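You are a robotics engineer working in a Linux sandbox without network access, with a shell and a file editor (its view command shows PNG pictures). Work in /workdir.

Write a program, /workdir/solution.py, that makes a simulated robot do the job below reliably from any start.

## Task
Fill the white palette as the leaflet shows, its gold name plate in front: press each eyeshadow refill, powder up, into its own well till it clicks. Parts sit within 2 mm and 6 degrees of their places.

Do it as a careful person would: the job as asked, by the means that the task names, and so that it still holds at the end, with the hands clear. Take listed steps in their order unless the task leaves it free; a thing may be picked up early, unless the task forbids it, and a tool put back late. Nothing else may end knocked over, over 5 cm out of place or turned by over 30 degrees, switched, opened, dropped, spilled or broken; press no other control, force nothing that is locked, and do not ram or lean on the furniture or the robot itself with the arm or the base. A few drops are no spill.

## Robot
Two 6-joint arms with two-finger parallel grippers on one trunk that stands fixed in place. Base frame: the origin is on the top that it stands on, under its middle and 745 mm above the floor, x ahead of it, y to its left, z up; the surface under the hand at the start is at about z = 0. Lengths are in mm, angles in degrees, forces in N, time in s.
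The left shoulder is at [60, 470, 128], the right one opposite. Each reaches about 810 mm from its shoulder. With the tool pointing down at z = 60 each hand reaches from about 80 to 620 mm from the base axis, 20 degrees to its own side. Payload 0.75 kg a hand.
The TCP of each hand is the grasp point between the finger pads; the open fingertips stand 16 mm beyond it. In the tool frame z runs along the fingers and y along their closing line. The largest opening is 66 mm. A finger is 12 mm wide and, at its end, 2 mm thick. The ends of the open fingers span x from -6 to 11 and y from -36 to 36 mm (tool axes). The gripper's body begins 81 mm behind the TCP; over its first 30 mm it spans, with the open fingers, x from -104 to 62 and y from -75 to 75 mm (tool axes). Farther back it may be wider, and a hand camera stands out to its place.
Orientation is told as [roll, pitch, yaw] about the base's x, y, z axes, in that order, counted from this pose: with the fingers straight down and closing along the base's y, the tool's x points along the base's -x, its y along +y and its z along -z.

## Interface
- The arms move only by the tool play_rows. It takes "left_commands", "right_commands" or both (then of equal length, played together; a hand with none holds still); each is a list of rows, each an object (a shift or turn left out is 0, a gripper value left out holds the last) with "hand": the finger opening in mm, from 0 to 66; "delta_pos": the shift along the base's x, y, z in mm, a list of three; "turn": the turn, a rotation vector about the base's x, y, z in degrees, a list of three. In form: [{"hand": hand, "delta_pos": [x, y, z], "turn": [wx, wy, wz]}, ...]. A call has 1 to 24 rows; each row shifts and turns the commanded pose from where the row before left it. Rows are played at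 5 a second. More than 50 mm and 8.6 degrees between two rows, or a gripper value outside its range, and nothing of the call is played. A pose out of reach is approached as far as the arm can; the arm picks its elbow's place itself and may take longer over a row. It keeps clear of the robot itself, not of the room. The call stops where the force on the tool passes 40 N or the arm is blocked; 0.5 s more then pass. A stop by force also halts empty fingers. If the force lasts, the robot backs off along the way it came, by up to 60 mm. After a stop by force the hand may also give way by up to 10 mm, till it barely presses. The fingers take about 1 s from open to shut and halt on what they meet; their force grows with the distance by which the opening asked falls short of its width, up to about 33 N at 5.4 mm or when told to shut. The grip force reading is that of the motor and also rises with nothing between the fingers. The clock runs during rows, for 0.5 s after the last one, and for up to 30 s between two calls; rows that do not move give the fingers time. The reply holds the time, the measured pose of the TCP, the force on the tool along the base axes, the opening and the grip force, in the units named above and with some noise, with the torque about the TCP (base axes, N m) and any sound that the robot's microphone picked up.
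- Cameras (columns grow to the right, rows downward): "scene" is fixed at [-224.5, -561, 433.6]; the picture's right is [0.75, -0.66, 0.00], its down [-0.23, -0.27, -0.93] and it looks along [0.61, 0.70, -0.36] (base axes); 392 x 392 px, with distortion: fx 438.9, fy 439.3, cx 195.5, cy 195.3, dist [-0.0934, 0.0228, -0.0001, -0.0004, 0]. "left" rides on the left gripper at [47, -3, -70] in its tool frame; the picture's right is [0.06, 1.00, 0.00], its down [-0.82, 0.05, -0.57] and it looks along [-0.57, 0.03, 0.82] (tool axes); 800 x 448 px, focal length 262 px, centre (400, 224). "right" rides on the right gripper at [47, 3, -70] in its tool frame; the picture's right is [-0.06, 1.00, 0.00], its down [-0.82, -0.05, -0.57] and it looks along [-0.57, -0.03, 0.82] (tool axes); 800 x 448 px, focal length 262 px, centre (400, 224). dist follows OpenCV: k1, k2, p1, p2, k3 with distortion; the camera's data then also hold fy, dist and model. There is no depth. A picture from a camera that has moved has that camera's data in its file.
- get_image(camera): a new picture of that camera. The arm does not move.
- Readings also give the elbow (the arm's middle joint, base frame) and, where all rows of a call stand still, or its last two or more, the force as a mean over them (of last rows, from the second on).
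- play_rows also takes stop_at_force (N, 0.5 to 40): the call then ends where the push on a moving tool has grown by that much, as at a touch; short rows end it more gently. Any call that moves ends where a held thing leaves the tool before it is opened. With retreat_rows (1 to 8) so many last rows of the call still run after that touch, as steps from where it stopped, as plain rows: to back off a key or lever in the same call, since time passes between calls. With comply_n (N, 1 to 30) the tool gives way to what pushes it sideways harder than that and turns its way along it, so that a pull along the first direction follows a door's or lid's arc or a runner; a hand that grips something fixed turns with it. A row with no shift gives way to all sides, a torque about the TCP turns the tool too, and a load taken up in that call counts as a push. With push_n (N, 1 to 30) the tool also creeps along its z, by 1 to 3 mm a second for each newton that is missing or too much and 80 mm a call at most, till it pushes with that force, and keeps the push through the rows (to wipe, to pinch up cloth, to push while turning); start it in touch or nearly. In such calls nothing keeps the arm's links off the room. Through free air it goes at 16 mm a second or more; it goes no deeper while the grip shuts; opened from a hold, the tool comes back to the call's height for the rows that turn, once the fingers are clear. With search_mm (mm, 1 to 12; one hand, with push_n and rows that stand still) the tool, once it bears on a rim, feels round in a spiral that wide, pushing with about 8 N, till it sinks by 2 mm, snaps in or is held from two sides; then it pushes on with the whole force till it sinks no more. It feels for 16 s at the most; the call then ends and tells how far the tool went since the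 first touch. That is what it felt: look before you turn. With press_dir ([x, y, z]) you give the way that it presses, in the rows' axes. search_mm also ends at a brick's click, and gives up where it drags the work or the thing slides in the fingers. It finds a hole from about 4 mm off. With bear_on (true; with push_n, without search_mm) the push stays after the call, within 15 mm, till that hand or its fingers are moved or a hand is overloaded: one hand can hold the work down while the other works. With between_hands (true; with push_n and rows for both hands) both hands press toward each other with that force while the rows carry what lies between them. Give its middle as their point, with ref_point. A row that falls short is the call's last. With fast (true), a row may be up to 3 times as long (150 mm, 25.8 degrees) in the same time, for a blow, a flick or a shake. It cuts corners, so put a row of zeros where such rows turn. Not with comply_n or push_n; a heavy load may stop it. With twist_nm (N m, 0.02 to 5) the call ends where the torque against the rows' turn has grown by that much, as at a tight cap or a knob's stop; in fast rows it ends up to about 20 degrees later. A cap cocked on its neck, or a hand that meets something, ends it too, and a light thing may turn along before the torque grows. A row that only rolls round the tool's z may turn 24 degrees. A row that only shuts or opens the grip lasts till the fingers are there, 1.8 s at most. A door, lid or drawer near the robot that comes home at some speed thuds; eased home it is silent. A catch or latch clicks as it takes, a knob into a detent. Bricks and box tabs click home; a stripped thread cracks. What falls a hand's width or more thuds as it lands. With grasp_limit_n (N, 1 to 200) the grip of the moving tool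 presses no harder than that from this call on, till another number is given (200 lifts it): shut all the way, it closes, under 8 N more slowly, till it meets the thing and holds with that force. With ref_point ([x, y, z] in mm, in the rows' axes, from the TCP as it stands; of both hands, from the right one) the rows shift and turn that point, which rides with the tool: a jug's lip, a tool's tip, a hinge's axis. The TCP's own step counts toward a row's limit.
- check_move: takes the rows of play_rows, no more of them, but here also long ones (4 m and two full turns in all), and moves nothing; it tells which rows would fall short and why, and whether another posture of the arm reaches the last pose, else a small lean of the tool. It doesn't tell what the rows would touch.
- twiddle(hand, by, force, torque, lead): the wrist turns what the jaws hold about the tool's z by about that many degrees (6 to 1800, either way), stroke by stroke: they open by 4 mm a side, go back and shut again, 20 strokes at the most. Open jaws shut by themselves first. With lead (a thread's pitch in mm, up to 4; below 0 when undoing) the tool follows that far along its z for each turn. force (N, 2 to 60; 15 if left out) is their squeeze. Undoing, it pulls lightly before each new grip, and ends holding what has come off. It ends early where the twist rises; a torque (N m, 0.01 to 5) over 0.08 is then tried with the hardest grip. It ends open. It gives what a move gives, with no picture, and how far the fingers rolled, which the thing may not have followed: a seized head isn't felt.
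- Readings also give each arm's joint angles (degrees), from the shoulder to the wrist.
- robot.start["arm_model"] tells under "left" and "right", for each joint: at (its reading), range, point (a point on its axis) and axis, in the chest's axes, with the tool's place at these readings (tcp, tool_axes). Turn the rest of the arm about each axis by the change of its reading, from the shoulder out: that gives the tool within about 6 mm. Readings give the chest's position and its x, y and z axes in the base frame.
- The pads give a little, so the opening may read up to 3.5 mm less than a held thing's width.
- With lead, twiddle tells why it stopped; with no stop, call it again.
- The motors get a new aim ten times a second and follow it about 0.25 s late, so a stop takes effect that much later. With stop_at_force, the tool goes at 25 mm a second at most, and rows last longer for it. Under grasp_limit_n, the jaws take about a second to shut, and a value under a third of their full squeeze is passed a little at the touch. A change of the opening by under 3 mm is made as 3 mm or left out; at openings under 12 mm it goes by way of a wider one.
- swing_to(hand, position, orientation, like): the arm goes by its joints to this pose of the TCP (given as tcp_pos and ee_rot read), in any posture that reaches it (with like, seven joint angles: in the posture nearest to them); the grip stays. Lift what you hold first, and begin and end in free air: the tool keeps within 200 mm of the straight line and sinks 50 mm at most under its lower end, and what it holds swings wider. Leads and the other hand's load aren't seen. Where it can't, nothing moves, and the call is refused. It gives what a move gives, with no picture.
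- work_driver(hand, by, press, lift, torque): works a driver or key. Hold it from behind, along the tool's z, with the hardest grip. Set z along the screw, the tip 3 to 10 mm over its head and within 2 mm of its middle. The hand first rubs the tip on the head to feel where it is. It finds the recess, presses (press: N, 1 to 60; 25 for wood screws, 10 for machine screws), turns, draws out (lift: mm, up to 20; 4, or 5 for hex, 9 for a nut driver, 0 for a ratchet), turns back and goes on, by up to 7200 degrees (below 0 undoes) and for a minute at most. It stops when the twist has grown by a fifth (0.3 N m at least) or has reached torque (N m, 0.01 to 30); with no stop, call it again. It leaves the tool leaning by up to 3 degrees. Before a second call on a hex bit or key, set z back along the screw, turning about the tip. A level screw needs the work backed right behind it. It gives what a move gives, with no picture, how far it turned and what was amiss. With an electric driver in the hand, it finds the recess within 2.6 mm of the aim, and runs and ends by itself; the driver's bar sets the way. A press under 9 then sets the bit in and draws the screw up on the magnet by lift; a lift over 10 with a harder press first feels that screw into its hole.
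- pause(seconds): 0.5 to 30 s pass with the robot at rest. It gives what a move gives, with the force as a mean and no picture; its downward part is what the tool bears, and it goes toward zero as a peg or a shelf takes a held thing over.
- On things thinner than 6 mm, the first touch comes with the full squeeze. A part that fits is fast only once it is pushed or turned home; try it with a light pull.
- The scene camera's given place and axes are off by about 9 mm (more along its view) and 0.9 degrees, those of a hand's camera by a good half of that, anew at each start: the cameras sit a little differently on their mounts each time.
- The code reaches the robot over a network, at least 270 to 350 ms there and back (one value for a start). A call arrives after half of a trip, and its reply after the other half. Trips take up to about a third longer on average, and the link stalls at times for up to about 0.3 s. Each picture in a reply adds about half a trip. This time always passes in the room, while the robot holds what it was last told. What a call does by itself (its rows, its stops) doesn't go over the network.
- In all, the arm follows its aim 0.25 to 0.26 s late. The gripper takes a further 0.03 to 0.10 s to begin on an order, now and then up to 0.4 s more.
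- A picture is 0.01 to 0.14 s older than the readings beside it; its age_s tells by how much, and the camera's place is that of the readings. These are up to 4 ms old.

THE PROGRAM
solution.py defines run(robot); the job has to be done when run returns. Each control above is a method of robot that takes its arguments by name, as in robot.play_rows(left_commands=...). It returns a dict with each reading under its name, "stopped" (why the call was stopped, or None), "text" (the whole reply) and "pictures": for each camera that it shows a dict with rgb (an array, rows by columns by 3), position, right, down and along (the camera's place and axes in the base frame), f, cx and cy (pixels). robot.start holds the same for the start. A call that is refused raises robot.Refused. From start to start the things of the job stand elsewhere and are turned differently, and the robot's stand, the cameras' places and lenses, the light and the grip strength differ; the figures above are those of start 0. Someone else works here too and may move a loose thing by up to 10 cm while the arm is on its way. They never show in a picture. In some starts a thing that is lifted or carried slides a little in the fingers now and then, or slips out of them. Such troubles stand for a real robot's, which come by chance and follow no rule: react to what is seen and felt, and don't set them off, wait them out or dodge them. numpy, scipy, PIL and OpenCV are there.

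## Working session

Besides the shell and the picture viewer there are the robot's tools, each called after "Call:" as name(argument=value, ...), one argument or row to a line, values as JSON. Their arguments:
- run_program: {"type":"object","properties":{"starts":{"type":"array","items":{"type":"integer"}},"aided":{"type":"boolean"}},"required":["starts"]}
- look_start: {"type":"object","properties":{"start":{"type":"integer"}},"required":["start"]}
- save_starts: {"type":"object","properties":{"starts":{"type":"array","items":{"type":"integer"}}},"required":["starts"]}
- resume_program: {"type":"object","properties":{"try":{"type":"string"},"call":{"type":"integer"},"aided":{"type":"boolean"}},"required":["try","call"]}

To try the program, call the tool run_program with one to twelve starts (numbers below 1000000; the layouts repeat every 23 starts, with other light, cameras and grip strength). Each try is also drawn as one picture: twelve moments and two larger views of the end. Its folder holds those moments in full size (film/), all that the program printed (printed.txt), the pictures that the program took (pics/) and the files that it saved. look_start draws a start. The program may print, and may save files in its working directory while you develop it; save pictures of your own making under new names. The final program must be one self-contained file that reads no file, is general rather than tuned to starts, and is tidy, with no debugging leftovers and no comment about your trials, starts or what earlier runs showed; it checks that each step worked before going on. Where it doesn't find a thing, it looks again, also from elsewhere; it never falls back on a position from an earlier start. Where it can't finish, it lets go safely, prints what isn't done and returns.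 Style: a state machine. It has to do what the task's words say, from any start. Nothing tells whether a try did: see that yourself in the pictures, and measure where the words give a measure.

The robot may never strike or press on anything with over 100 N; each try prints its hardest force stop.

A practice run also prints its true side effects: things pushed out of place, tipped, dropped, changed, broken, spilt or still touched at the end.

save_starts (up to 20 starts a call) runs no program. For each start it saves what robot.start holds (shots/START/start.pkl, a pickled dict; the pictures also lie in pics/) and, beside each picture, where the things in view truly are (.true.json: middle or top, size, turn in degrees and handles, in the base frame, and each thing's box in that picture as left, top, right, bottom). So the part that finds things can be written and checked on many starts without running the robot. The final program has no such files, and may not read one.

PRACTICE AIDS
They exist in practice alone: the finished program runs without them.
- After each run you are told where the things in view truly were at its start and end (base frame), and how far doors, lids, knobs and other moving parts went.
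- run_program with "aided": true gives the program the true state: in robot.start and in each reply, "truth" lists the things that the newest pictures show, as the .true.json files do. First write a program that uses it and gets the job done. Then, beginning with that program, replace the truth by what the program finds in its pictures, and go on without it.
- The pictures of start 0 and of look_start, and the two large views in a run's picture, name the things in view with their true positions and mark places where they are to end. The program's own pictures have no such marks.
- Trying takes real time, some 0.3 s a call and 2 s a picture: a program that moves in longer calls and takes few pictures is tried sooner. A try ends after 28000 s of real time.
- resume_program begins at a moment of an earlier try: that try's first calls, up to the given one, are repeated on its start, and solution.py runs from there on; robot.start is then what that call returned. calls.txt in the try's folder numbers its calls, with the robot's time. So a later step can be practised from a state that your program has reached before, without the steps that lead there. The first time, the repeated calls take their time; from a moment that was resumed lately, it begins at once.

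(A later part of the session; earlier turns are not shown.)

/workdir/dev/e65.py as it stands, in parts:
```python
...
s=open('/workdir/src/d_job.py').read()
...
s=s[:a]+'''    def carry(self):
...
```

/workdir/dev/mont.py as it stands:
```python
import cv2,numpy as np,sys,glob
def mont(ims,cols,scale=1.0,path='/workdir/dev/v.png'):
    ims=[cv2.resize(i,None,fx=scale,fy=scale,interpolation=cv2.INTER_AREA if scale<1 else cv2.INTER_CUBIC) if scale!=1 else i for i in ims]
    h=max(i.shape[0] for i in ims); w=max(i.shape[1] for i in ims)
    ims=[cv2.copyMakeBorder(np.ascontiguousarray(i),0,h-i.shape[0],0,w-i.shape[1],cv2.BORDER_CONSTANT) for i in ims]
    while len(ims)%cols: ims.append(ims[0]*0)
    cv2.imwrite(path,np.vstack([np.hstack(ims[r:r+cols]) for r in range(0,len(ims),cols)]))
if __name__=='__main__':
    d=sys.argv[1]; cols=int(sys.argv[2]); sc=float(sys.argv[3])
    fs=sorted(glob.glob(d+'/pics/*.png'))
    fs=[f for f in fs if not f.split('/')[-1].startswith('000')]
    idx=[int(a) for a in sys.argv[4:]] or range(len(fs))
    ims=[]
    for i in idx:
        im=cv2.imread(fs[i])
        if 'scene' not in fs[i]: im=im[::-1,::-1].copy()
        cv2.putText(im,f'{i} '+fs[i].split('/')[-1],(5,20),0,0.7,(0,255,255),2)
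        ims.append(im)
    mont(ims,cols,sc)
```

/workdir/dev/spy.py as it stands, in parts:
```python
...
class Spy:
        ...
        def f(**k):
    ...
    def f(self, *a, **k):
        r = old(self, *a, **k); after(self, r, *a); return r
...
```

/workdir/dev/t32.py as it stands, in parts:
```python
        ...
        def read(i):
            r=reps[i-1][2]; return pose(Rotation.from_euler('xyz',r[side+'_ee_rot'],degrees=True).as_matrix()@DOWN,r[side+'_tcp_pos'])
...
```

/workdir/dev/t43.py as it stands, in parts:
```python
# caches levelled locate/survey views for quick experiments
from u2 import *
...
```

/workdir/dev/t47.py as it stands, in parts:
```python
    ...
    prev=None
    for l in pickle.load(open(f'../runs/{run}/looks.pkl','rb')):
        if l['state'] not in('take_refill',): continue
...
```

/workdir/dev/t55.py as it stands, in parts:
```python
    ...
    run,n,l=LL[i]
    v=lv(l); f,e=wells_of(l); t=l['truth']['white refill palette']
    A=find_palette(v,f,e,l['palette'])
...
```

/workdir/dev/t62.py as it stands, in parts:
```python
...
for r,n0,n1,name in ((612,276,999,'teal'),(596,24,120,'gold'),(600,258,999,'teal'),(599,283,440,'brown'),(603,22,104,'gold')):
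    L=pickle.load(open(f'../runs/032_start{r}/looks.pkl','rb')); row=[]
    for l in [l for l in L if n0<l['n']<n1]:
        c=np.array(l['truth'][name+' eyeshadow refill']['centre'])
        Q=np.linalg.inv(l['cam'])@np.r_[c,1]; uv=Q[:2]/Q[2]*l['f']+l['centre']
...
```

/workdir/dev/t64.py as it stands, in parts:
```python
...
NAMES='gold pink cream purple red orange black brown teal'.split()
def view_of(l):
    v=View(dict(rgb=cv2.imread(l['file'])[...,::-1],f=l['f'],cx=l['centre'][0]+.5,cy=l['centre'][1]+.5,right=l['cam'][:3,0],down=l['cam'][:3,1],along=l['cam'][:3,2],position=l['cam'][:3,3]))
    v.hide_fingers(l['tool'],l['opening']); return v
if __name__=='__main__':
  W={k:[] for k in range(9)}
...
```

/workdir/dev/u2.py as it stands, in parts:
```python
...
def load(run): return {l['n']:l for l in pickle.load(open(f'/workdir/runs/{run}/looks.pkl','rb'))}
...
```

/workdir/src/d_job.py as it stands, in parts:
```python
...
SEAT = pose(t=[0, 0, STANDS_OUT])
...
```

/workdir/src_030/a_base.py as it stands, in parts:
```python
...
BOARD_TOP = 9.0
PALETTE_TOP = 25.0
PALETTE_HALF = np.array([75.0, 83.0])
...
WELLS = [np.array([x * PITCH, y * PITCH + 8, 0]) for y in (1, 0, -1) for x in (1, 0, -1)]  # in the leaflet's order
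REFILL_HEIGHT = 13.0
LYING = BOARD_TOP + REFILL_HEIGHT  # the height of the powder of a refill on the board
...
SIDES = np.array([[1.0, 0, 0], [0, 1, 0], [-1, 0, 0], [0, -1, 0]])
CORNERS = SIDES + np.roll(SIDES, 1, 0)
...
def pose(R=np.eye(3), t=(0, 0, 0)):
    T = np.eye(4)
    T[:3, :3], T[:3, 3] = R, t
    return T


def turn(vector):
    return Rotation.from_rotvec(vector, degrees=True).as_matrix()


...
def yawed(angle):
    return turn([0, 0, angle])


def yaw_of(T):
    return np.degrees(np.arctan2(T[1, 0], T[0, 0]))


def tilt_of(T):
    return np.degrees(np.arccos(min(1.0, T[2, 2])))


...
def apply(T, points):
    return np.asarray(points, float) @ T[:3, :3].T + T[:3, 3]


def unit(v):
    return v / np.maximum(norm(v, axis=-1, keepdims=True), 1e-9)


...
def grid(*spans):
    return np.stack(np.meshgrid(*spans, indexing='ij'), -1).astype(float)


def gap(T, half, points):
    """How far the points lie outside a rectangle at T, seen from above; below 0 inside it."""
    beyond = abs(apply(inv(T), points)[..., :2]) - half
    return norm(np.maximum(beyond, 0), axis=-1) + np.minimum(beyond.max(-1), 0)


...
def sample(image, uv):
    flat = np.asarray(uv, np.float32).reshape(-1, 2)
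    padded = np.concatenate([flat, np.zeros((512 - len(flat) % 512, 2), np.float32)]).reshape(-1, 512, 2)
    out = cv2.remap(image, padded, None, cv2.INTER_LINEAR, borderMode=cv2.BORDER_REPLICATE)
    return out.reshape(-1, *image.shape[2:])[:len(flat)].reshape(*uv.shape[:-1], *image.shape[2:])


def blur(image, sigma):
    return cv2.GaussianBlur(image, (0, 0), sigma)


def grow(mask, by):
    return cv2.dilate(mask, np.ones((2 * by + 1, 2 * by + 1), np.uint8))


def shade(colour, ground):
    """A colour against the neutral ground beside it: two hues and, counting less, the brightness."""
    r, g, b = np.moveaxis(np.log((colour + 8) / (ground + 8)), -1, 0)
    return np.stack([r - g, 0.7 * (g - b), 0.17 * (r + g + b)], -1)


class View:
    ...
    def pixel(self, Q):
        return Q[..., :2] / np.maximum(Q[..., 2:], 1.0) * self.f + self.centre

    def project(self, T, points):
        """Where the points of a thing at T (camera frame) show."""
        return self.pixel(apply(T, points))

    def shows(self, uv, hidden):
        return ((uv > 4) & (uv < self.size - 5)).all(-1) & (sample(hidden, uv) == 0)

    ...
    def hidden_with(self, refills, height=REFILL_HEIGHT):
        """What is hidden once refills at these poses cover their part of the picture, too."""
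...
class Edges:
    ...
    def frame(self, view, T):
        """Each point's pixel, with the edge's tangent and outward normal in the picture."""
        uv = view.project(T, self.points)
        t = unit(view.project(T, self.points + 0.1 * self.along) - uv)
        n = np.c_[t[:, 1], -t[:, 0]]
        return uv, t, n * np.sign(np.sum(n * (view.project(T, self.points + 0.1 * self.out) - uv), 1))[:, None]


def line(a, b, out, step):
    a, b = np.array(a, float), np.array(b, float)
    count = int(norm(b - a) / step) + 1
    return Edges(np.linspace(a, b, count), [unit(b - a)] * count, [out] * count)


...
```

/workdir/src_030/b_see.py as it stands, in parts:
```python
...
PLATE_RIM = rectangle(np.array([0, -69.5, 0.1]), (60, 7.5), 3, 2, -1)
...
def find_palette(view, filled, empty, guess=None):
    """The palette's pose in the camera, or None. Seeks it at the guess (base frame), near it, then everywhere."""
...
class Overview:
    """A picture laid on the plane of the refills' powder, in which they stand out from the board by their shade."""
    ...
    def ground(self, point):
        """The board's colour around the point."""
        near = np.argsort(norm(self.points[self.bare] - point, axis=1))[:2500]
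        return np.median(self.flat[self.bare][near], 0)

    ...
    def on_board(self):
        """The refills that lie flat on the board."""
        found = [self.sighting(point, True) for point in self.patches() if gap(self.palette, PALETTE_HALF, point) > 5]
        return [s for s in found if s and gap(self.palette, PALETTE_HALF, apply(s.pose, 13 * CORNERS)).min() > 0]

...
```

```bash
cd /workdir/dev; cat > tumble.py <<'E'

# ---------------------------------------------------------------- finding a refill that has tumbled

BOX = grid((-15, 15), (-15, 15), (-6.5, 6.5)).reshape(-1, 3)  # a refill's corners, from its middle
UNDERSIDE = 14.2 * CORNERS - [0, 0, 6.5]
LIES = [yawed(yaw) @ turn([tilt, 0, 0]) for tilt, span in ((0, 90), (90, 360), (180, 90)) for yaw in range(0, span, 10)]


def resting(R, point, floor):
    return pose(R, [*point[:2], floor + (BOX @ R[2]).max()])


class Paint:
    """The pixels of a view that have a refill's shade, lit or dim. All its faces have that but the mirror-like underside."""

    def __init__(self, view, wanted, ground, others):
        def away(a, b):
            return np.min([norm(shades - tint, axis=2) for tint in np.linspace(a, b, 8)], 0)

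        shades = shade(blur(view.image, 0.6), ground)
        off = away(wanted, wanted * [0.55, 0.55, 1] - [0, 0, 0.3])
        self.view = view
        self.seen = grow(view.hidden_with([inv(view.cam) @ T for T in others]), 3) == 0
        self.mask = (off < np.minimum(away([0, 0, -0.28], [0, 0, 0.4]), 0.12 + 0.25 * norm(wanted[:2]))) & self.seen

    def overlap(self, T):
        """How well a refill with its middle at T explains the paint around it, and by what pixels it misses its middle."""
        C = inv(self.view.cam) @ T
        uv = self.view.project(C, BOX)
        low, high = np.clip([uv.min(0) - 14, uv.max(0) + 14], 0, self.view.size).astype(int)
        window = np.s_[low[1]:high[1], low[0]:high[0]]
        mask, drawn = self.mask[window], np.zeros(self.mask[window].shape, np.uint8)
        if not mask.any():
            return 0.0
        for points, value in ((uv, 1), (self.view.project(C, UNDERSIDE), 0))[:1 + (inv(C)[2, 3] < -6.5)]:
            cv2.fillConvexPoly(drawn, cv2.convexHull((16 * (points - low)).astype(np.int32)), value, shift=4)
        return np.sum(mask & drawn) / np.sum(mask | drawn & self.seen[window])

    def climb(self, T, steps, ways):
        best = self.overlap(T)
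        for step in steps:
            for _ in range(6):
                moves = step * np.r_[ways, -ways]
                score, G = max(((self.overlap(G), G) for G in (pose(turn(3 * m[3:]) @ T[:3, :3], T[:3, 3] + m[:3]) for m in moves)), key=lambda f: f[0])
                if score <= best:
                    break
                best, T = score, G
        return best, T

    def blobs(self):
        _, _, stats, middles = cv2.connectedComponentsWithStats(cv2.morphologyEx(self.mask.astype(np.uint8), cv2.MORPH_OPEN, np.ones((3, 3), np.uint8)))
        for area, uv in zip(stats[1:, 4], middles[1:]):
            ray = self.view.cam[:3, :3] @ np.r_[(uv - self.view.centre) / self.view.f, 1]
            depth = (LYING - self.view.cam[2, 3]) / min(ray[2], -1e-3)
            if depth * norm(ray) < 260 and 60 < area * (depth / self.view.f) ** 2 / norm(ray) < 1800:
                yield self.view.cam[:3, 3] + depth * ray

    def find(self, palette):
        found = [(0.0, None)]
        level = np.eye(6)[[0, 1, 5]]
        eye = self.view.cam[:3, 3]
        for point in self.blobs():
            floors = [BOARD_TOP] * int(gap(palette, PALETTE_HALF, point) > -15) + [PALETTE_TOP] * int(gap(palette, PALETTE_HALF, point) < 30)
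            guesses = []
            for R, floor in itertools.product(LIES, floors):
                z = resting(R, point, floor)[2, 3]
                guesses.append(self.climb(pose(R, eye + (point - eye) * (eye[2] - z) / (eye[2] - point[2])), [4], level[:2]))
            found += [self.climb(T, [2, 1, 0.5], level) for _, T in sorted(guesses, key=lambda g: -g[0])[:8]]
        return max(found, key=lambda f: f[0])
E
cat > t65.py <<'E'
from t64 import *
import t64,time,sys
from mont import mont
exec(open('tumble.py').read())
ims=[]
for r,n0,n1,name in ((612,276,321,'teal'),(596,24,76,'gold'),(600,258,304,'teal'),(599,283,327,'brown'),(599,463,509,'teal'),(603,22,66,'gold')):
    L=pickle.load(open(f'../runs/032_start{r}/looks.pkl','rb')); row=[]; k=NAMES.index(name)
    for l in [l for l in L if n0<l['n']<n1]:
        tr=l['truth'][name+' eyeshadow refill']; c=np.array(tr['centre'])
        v=view_of(l); P=find_palette(v,l['filled'],set(range(9))-l['filled']-{k},l['palette'])
        pal=l['palette']
        if P is not None:
            W=v.cam@P; v.cam=pose(t=W[:3,3]*[1,1,0]+[0,0,25])@pose(yawed(yaw_of(W)))@inv(P); pal=v.cam@P
        o=Overview(v,pal); t=time.time()
        others=[pal@pose(t=WELLS[j])@SEAT for j in l['filled']]+[s.pose for s in o.on_board()]
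        p=Paint(v,l['shades'][k],o.ground(c),others); s,T=p.find(pal); t=time.time()-t
        tp=np.array(l['truth']['white refill palette']['centre'])*[1,1,0]-pal[:3,3]*[1,1,0]
        print(r,l['n'],f'{s:.2f}',None if T is None else ((T[:3,3]+tp-c).round(),round(tilt_of(T)),round(yaw_of(T))),tr['tilt'],tr['yaw'],f'{t:.1f}s')
        if T is not None:
            C=inv(v.cam)@T; uv=v.project(C,[0,0,0]); im=cv2.imread(l['file']); im=cv2.add(im,im//2); im2=im.copy(); im2[p.mask]=(255,0,255)
            for a,b in itertools.combinations(BOX,2):
                if (a!=b).sum()==1: cv2.line(im2,*[tuple(map(int,16*q)) for q in v.project(C,[a,b])],(0,255,0),1,shift=4)
            im=np.vstack([cv2.getRectSubPix(i,(110,100),tuple(map(float,uv))) for i in (im,im2)]); cv2.putText(im,f"{l['n']} {s:.2f}",(2,12),0,0.45,(0,255,255),1); row.append(im)
    ims+=(row+[row[0]*0]*12)[:12]
mont(ims,12,1.2)
E
time python3 t65.py | grep -v None
```

```text
612 280 0.24 (array([ -1., -20.,   8.]), 90, 177) 180 -180.0 0.9s
612 292 0.59 (array([ 2.,  1., -0.]), 180, 88) 180 -180.0 0.4s
596 26 0.79 (array([6., 3., 0.]), 90, 8) 90 -177.0 2.1s
596 28 0.77 (array([4., 2., 0.]), 90, -174) 90 -177.0 3.3s
596 30 0.63 (array([-97.,  95.,   0.]), 90, -88) 90 -177.0 2.6s
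596 33 0.85 (array([4., 2., 0.]), 90, 6) 90 -177.0 2.3s
596 35 0.73 (array([-96.,  49.,   0.]), 90, -86) 90 -177.0 2.8s
596 38 0.58 (array([-105.,  101.,    0.]), 90, 94) 90 -177.0 1.7s
596 46 0.77 (array([-103.,  128.,   -0.]), 90, 92) 90 -177.0 1.9s
596 48 0.74 (array([5., 1., 0.]), 90, 8) 90 -177.0 1.7s
596 60 0.74 (array([ 5., -0., -0.]), 90, -171) 90 -177.0 1.6s
600 260 0.88 (array([  6.,  -0., -16.]), 90, -59) 90 -145.0 0.6s
600 262 0.86 (array([  7.,   6., -16.]), 90, 118) 90 -145.0 0.3s
600 265 0.82 (array([  2.,   3., -16.]), 90, 118) 90 -145.0 1.0s
600 275 0.79 (array([ -5.,   9., -16.]), 90, 132) 90 -145.0 0.3s
600 292 0.55 (array([ -5.,  -6., -24.]), 0, 27) 90 -145.0 2.6s
599 285 0.55 (array([-1.,  3.,  0.]), 0, 8) 162 -172.0 0.3s
599 287 0.68 (array([-1.,  4.,  0.]), 180, 2) 162 -172.0 1.1s
599 290 0.22 (array([ -3., -27.,   0.]), 180, 2) 162 -172.0 0.3s
599 312 0.49 (array([ -7., -14.,   9.]), 90, 88) 162 -172.0 0.5s
599 467 0.40 (array([ 2.,  1., -1.]), 180, 81) 180 -8.0 0.3s
599 479 0.41 (array([ 2., -5., 16.]), 180, 80) 180 -8.0 0.4s
603 24 0.63 (array([-99.,  69.,   8.]), 90, -94) 180 16.0 1.1s
603 26 0.48 (array([-96.,  81.,   8.]), 90, -93) 180 16.0 2.4s
603 29 0.19 (array([-8., 17.,  8.]), 90, 27) 180 16.0 1.7s
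603 37 0.74 (array([-113.,  100.,   16.]), 0, 89) 180 16.0 3.4s
603 39 0.19 (array([  5., -22.,   8.]), 90, 166) 180 16.0 1.0s
603 51 0.53 (array([-2.,  0., -1.]), 180, 107) 180 16.0 1.6s
real	3m19.979s
user	3m17.044s
sys	0m3.499s
```

View /workdir/dev/v.png

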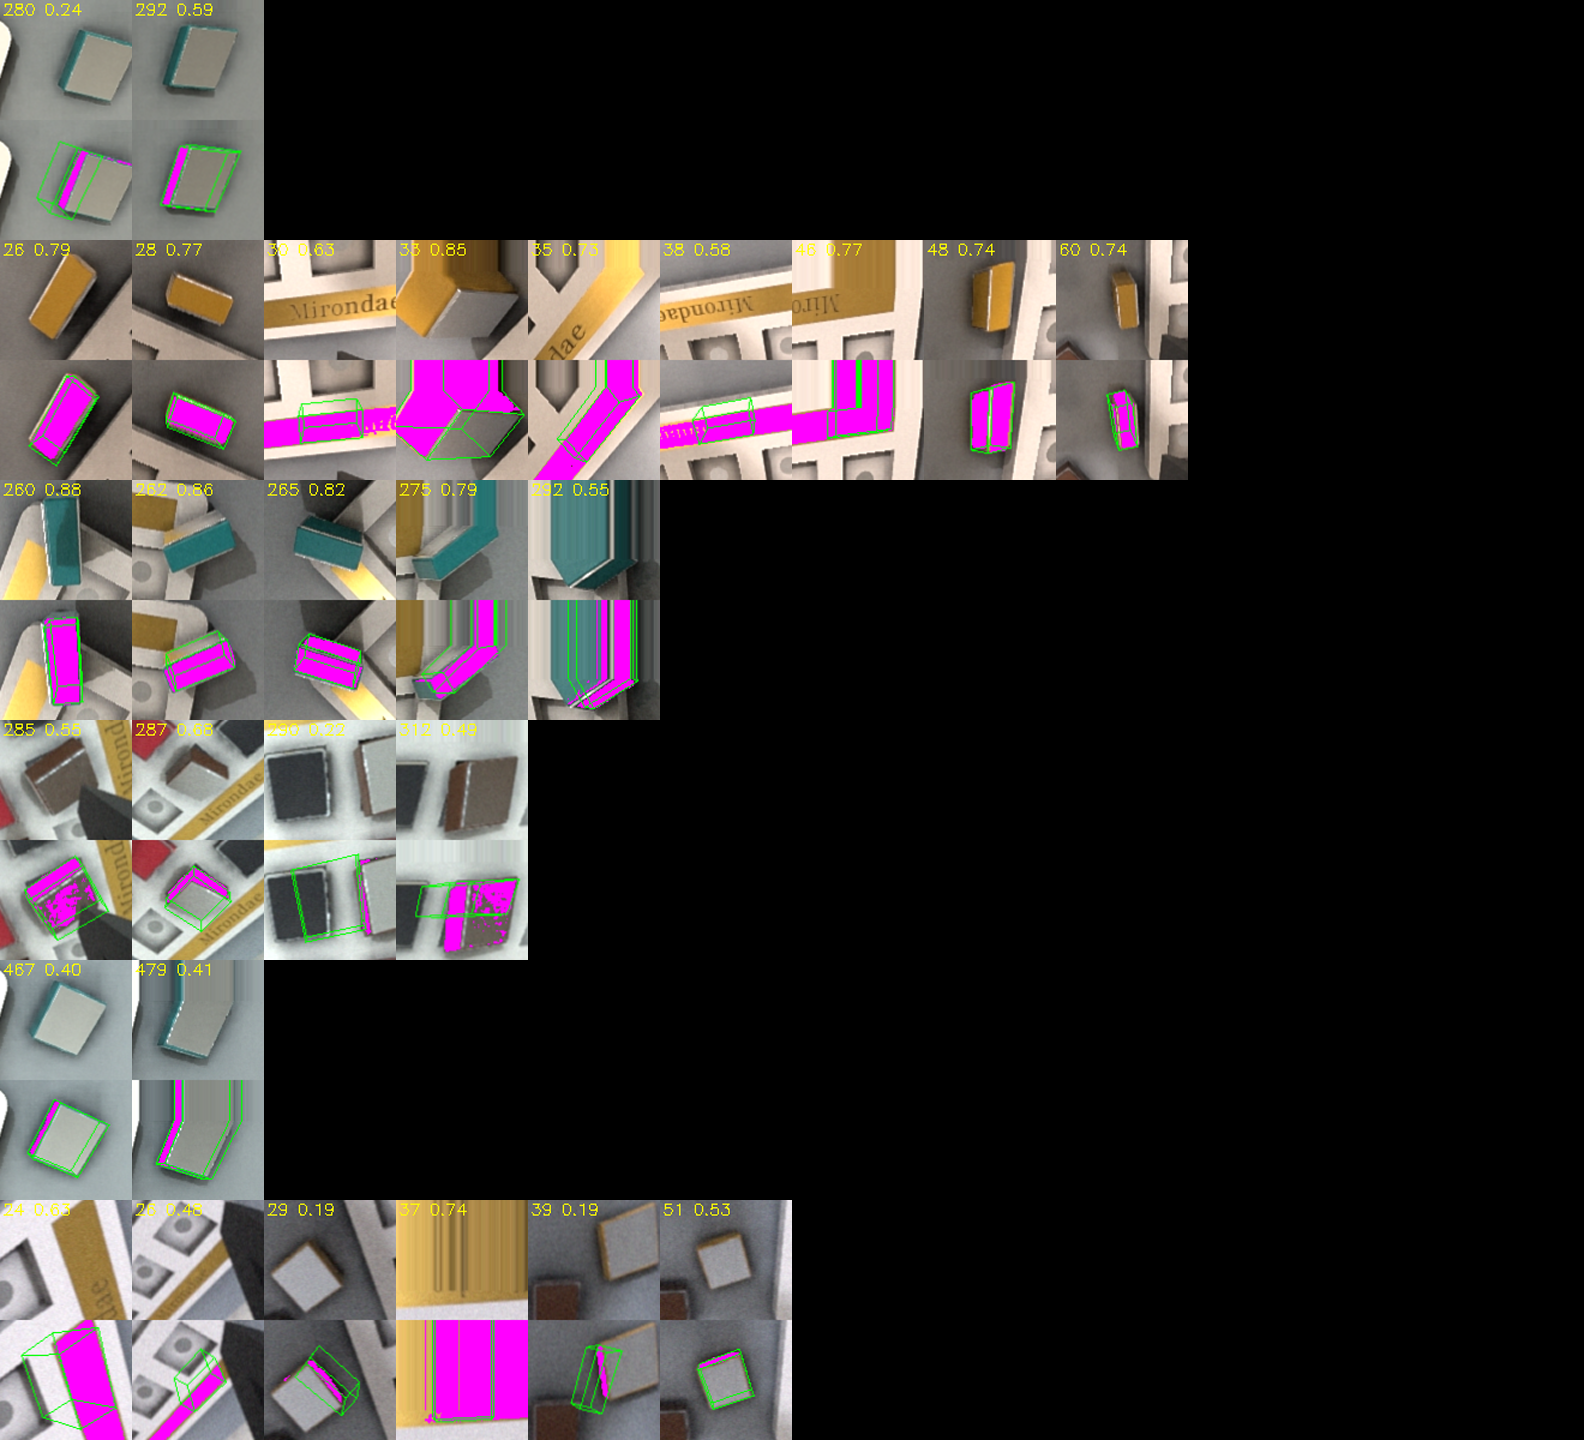

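```bash
cd /workdir/dev; cat > tumble.py <<'E'

# ---------------------------------------------------------------- finding a refill that has tumbled

MIDDLE = np.array([0, 0, -REFILL_HEIGHT / 2])
BOX = MIDDLE + grid((-15, 15), (-15, 15), (-6.5, 6.5)).reshape(-1, 3)
FACES = [np.flatnonzero((BOX - MIDDLE) @ normal > 0) for normal in (*SIDES, [0, 0, 1], [0, 0, -1])]  # the underside last
LIES = [yawed(yaw) @ turn([tilt, 0, 0]) for tilt, span in ((0, 90), (90, 360), (180, 90)) for yaw in range(0, span, 10)]


def painted(shades, wanted):
    """Where the shades are the wanted one, lit or dim, and not a grey."""
    def away(a, b):
        return np.min([norm(shades - tint, axis=2) for tint in np.linspace(a, b, 8)], 0)

    off = away(wanted, wanted * [0.5, 0.5, 1] - [0, 0, 0.3])
    return off < np.minimum(away([0, 0, -0.28], [0, 0, 0.4]), 0.12 + 0.25 * norm(wanted[:2]))


class CloseUp:
    """The part of a view around a point, as seen straight on. A refill shows by its edges and by its paint,
    which is on all its faces but the mirror-like underside."""
    STEP, HALF = 0.6, 75

    def __init__(self, view, known, point, wanted, ground):
        self.eye = view.cam[:3, 3]
        self.point = point
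        self.frame = pose(Rotation.align_vectors(point - self.eye, [0, 0, 1])[0].as_matrix(), self.eye)
        self.distance = norm(point - self.eye)
        span = self.STEP * np.arange(-self.HALF, self.HALF + 1)
        uv = view.project(inv(view.cam) @ self.frame, grid(span, span, [self.distance])[:, :, 0].swapaxes(0, 1))
        shades = shade(blur(sample(view.image, uv), 0.7), ground)
        self.open = view.shows(uv, grow(view.hidden, 2)).astype(np.float32)
        self.seen = view.shows(uv, known).astype(np.float32)
        self.paint = self.seen * painted(shades, wanted)
        change = norm(np.dstack(np.gradient(shades, axis=(0, 1))), axis=2)
        self.edges = self.open * blur(change / (change + 0.03), 0.8)
        self.edges = self.edges - blur(self.edges, 4) * 0.5

    def match(self, R, middle):
        """Slides a refill over the close-up, at the same height. Returns the best score, with R and its middle there."""
        T = inv(self.frame) @ pose(R, middle - R @ MIDDLE)
        Q = apply(T, np.r_[BOX, [MIDDLE]])
        uv = Q[:, :2] / Q[:, 2:] * self.distance / self.STEP
        low = uv.min(0) - 2
        drawn, lines = np.zeros((2, *np.minimum(np.ptp(uv, axis=0)[::-1] + 5, 2 * self.HALF).astype(int)), np.uint8)
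        for k, face in enumerate(FACES):
            if (Q[face].mean(0) - Q[-1]) @ Q[face].mean(0) < 0:
                outline = cv2.convexHull((16 * (uv[face] - low)).astype(np.int32))
                cv2.fillConvexPoly(drawn, outline, int(k < 5), shift=4)
                cv2.polylines(lines, [outline], True, 1, shift=4)
        both, area, edges = (cv2.matchTemplate(image, np.float32(part), cv2.TM_CCORR)
                             for image, part in ((self.paint, drawn), (self.seen, drawn), (self.edges, lines)))
        score = 0.5 * both / (area + self.paint.sum() - both + 150) + edges / lines.sum()
        shift = np.unravel_index(score.argmax(), score.shape)[::-1] - low - self.HALF + uv[-1]
        ray = self.frame[:3, :3] @ np.r_[shift * self.STEP, self.distance]
        return score.max(), R, self.eye + ray * (middle[2] - self.eye[2]) / ray[2]

    def refine(self, fit):
        for step in (8, 8, 4, 4, 2):
            for way in step * np.r_[np.eye(4), -np.eye(4)]:
                _, R, middle = fit
                fit = max(fit, self.match(turn(way[:3]) @ R, middle + way[3] * unit(middle - self.eye)), key=lambda f: f[0])
        return fit

    def find(self, floors):
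        fits = []
        for R, floor in itertools.product(LIES, floors):
            z = floor + ((BOX - MIDDLE) @ R[2]).max()
            fits.append(self.match(R, self.eye + (self.point - self.eye) * (self.eye[2] - z) / (self.eye[2] - self.point[2])))
        score, R, middle = max(map(self.refine, sorted(fits, key=lambda f: -f[0])[:8]), key=lambda f: f[0])
        return score, pose(R, middle - R @ MIDDLE)


def find_tumbled(o, wanted, others, log=None):
    view = o.view
    known = view.hidden_with([inv(view.cam) @ T for T in others])
    plate = apply(inv(view.cam) @ o.palette, PLATE_RIM.points)
    if plate[:, 2].max() > 10:
        cv2.fillConvexPoly(known, cv2.convexHull(view.pixel(plate[plate[:, 2] > 10]).round().astype(np.int32)), 1)
    known = grow(known, 4)
    ground = o.ground(o.points[o.seen].mean(0))
    paint = painted(shade(o.flat, ground), wanted) & o.seen & view.shows(view.project(inv(view.cam), o.points), known)
    amount = blur(np.float32(paint), 6)
    peaks = (amount == maximum_filter(amount, 21)) & (amount > 0.04)
    found = [(0.0, None, None)]
    for point in o.points[peaks][np.argsort(-amount[peaks])[:5]]:
        c = CloseUp(view, known, point, wanted, ground)
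        on = gap(o.palette, PALETTE_HALF, point)
        score, T = c.find([BOARD_TOP] * int(on > -15) + [PALETTE_TOP] * int(on < 30))
        if view.shows(view.project(inv(view.cam) @ T, BOX), view.hidden).sum() >= 7:
            found.append((score, T, c))
    return max(found, key=lambda f: f[0])
E
cat > t66.py <<'E'
# cache of levelled views for the tumbled finder
from t64 import *
import sys,os
def build(run,name,n0,n1,states=None):
    L=pickle.load(open(f'../runs/{run}/looks.pkl','rb')); out=[]; k=NAMES.index(name)
    for l in [l for l in L if n0<l['n']<n1]:
        v=view_of(l); P=find_palette(v,l['filled'],set(range(9))-l['filled']-{k},l['palette']); pal=l['palette']
        if P is not None:
            W=v.cam@P; v.cam=pose(t=W[:3,3]*[1,1,0]+[0,0,25])@pose(yawed(yaw_of(W)))@inv(P); pal=v.cam@P
        o=Overview(v,pal)
        others=[pal@pose(t=WELLS[j])@SEAT for j in l['filled']]+[s.pose for s in o.on_board()]
        out.append({**l,'cam':v.cam,'palette':pal,'others':others,'name':name,'run':run,'levelled':P is not None})
    return out
if __name__=='__main__':
    C=[build(f'032_start{r}',name,n0,n1) for r,n0,n1,name in ((612,276,321,'teal'),(596,24,76,'gold'),(600,258,304,'teal'),(599,283,327,'brown'),(599,463,509,'teal'),(603,22,66,'gold'))]
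    pickle.dump(C,open('tum1.pkl','wb'))
E
cat > t65.py <<'E'
from t64 import *
import t64,time,sys
from mont import mont
exec(open('tumble.py').read())
ims=[]
for case in pickle.load(open(sys.argv[1],'rb')):
    row=[]
    for l in case:
        name=l['name']; k=NAMES.index(name); pal=l['palette']
        tr=l['truth'][name+' eyeshadow refill']; c=np.array(tr['centre'])
        v=view_of(l); o=Overview(v,pal); t=time.time()
        if not o.seen.any(): continue
        s,T,cl=find_tumbled(o,l['shades'][k],l['others']); t=time.time()-t
        tp=np.array(l['truth']['white refill palette']['centre'])*[1,1,0]-pal[:3,3]*[1,1,0]
        if T is not None:
            print(l['run'],l['n'],f'{s:.2f}',(apply(T,MIDDLE)+tp-c).round(),round(tilt_of(T)),round(yaw_of(T)),'|',tr['tilt'],tr['yaw'],f'{t:.1f}s d={cl.distance:.0f}')
            C=inv(v.cam)@T; uv=v.project(C,MIDDLE); im=cv2.imread(l['file']); im=cv2.add(im,im//2)
            for a,b in itertools.combinations(BOX,2):
                if (a!=b).sum()==1: cv2.line(im,*[tuple(map(int,16*q)) for q in v.project(C,[a,b])],(0,255,0) if a[2]+b[2]<0 else (0,0,255),1,shift=4)
            im=np.vstack([cv2.resize(cv2.getRectSubPix(im,(100,100),tuple(map(float,uv))),(151,151)),np.uint8(np.dstack([cl.paint*160,np.clip(cl.edges*400,0,255),cl.paint*160+60*(1-cl.seen)]))]); cv2.putText(im,f"{l['n']} {s:.2f}",(2,12),0,0.5,(0,255,255),1); row.append(im)
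    ims+=(row+[np.zeros((302,151,3),np.uint8)]*11)[:11]
mont(ims,11,0.9)
E
python3 t66.py; time python3 t65.py tum1.pkl
```

```text
032_start612 280 0.80 [  1.   5. -10.] 174 -2 | 180 -180.0 0.6s d=193
032_start612 287 0.78 [ -5.  14. -16.] 174 90 | 180 -180.0 0.5s d=356
032_start612 292 0.80 [  1.   8. -15.] 178 0 | 180 -180.0 0.5s d=250
032_start612 301 0.79 [ -3.   6. -17.] 177 92 | 180 -180.0 0.5s d=311
032_start612 304 0.76 [  7.   6. -21.] 178 90 | 180 -180.0 0.5s d=264
032_start612 310 0.45 [  8.   3. -16.] 89 90 | 180 -180.0 0.5s d=211
032_start612 316 0.81 [  3.  -5. -10.] 179 90 | 180 -180.0 0.5s d=276
032_start596 26 0.90 [ 8.  2. -8.] 90 6 | 90 -177.0 0.6s d=162
032_start596 28 0.88 [  1.   4. -12.] 98 9 | 90 -177.0 0.6s d=190
032_start596 46 0.80 [ 12.  -4. -20.] 92 8 | 90 -177.0 0.8s d=267
032_start596 48 0.87 [  6.   5. -11.] 94 4 | 90 -177.0 0.7s d=245
032_start596 54 0.80 [ 18.  -1. -21.] 90 8 | 90 -177.0 0.7s d=315
032_start596 60 0.77 [ 7.  3. -6.] 98 14 | 90 -177.0 0.6s d=234
032_start596 63 0.65 [  7. -18. -14.] 82 6 | 90 -177.0 1.0s d=330
032_start596 66 0.80 [ 13.  13. -14.] 94 8 | 90 -177.0 0.6s d=343
032_start596 72 0.60 [177. 113.  -3.] 62 77 | 90 -177.0 1.0s d=399
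032_start600 260 0.90 [ 6.  0. -8.] 90 -64 | 90 -145.0 0.5s d=159
032_start600 262 0.89 [ 10.   8. -12.] 76 119 | 90 -145.0 0.6s d=181
032_start600 265 0.86 [  2.   3. -12.] 92 118 | 90 -145.0 0.5s d=184
032_start600 269 0.85 [  1.  12. -13.] 92 126 | 90 -145.0 0.6s d=369
032_start600 272 0.84 [  8.  -6. -16.] 90 -62 | 90 -145.0 0.6s d=265
032_start600 283 0.80 [  1.   6. -15.] 100 131 | 90 -145.0 0.7s d=306
032_start600 286 0.82 [ 14.   1. -22.] 93 116 | 90 -145.0 0.6s d=266
032_start600 298 0.85 [  9. -15. -17.] 92 116 | 90 -145.0 0.5s d=336
032_start599 285 0.76 [ -1.  10. -13.] 168 7 | 162 -172.0 0.5s d=178
032_start599 287 0.72 [ -4.   7. -11.] 167 4 | 162 -172.0 0.6s d=211
032_start599 290 0.61 [ 0.  4. -7.] 170 7 | 162 -172.0 0.5s d=189
032_start599 292 0.76 [  8.  16. -18.] 159 2 | 162 -172.0 1.0s d=293
032_start599 295 0.71 [ 2. -3. -6.] 164 94 | 162 -172.0 1.7s d=283
032_start599 309 0.55 [0. 2. 1.] 162 8 | 162 -172.0 1.4s d=274
032_start599 312 0.77 [  1.  12. -17.] 166 4 | 162 -172.0 0.6s d=241
032_start599 315 0.40 [19. 66.  0.] 180 0 | 162 -172.0 1.3s d=217
032_start599 318 0.73 [ 4. 13. -9.] 162 4 | 162 -172.0 1.6s d=377
032_start599 321 0.87 [  5. -17. -14.] 160 5 | 162 -172.0 1.6s d=362
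032_start599 467 0.73 [  4.   6. -12.] 174 80 | 180 -8.0 0.7s d=193
032_start599 470 0.73 [ 2.  3. -6.] 164 80 | 180 -8.0 0.6s d=187
032_start599 474 0.77 [ 9. 13. -7.] 172 80 | 180 -8.0 0.7s d=351
032_start599 488 0.78 [ 12.  13. -17.] 171 76 | 180 -8.0 0.8s d=304
032_start599 503 0.79 [  4.  -5. -10.] 170 -4 | 180 -8.0 0.6s d=276
032_start603 24 0.72 [ 36. -48. -11.] 89 -98 | 180 16.0 1.2s d=174
032_start603 26 0.67 [-2.  1. -4.] 163 15 | 180 16.0 0.8s d=180
032_start603 29 0.63 [-2. -0. -0.] 174 16 | 180 16.0 1.3s d=189
032_start603 31 0.78 [ 0. -1. -2.] 177 17 | 180 16.0 0.6s d=267
032_start603 37 0.66 [ 1. -3. -7.] 177 15 | 180 16.0 1.9s d=247
032_start603 39 0.70 [-1. -0. -2.] 174 15 | 180 16.0 0.7s d=227
032_start603 42 0.43 [22. 48. -4.] 90 -176 | 180 16.0 0.8s d=354
032_start603 45 0.70 [ 3. -1. -7.] 178 16 | 180 16.0 0.7s d=293
032_start603 51 0.71 [-1. -1. -2.] 176 15 | 180 16.0 0.7s d=217
032_start603 54 0.87 [  8.  -9. -10.] 178 20 | 180 16.0 0.9s d=315
real	0m53.392s
user	0m53.565s
sys	0m0.224s
```

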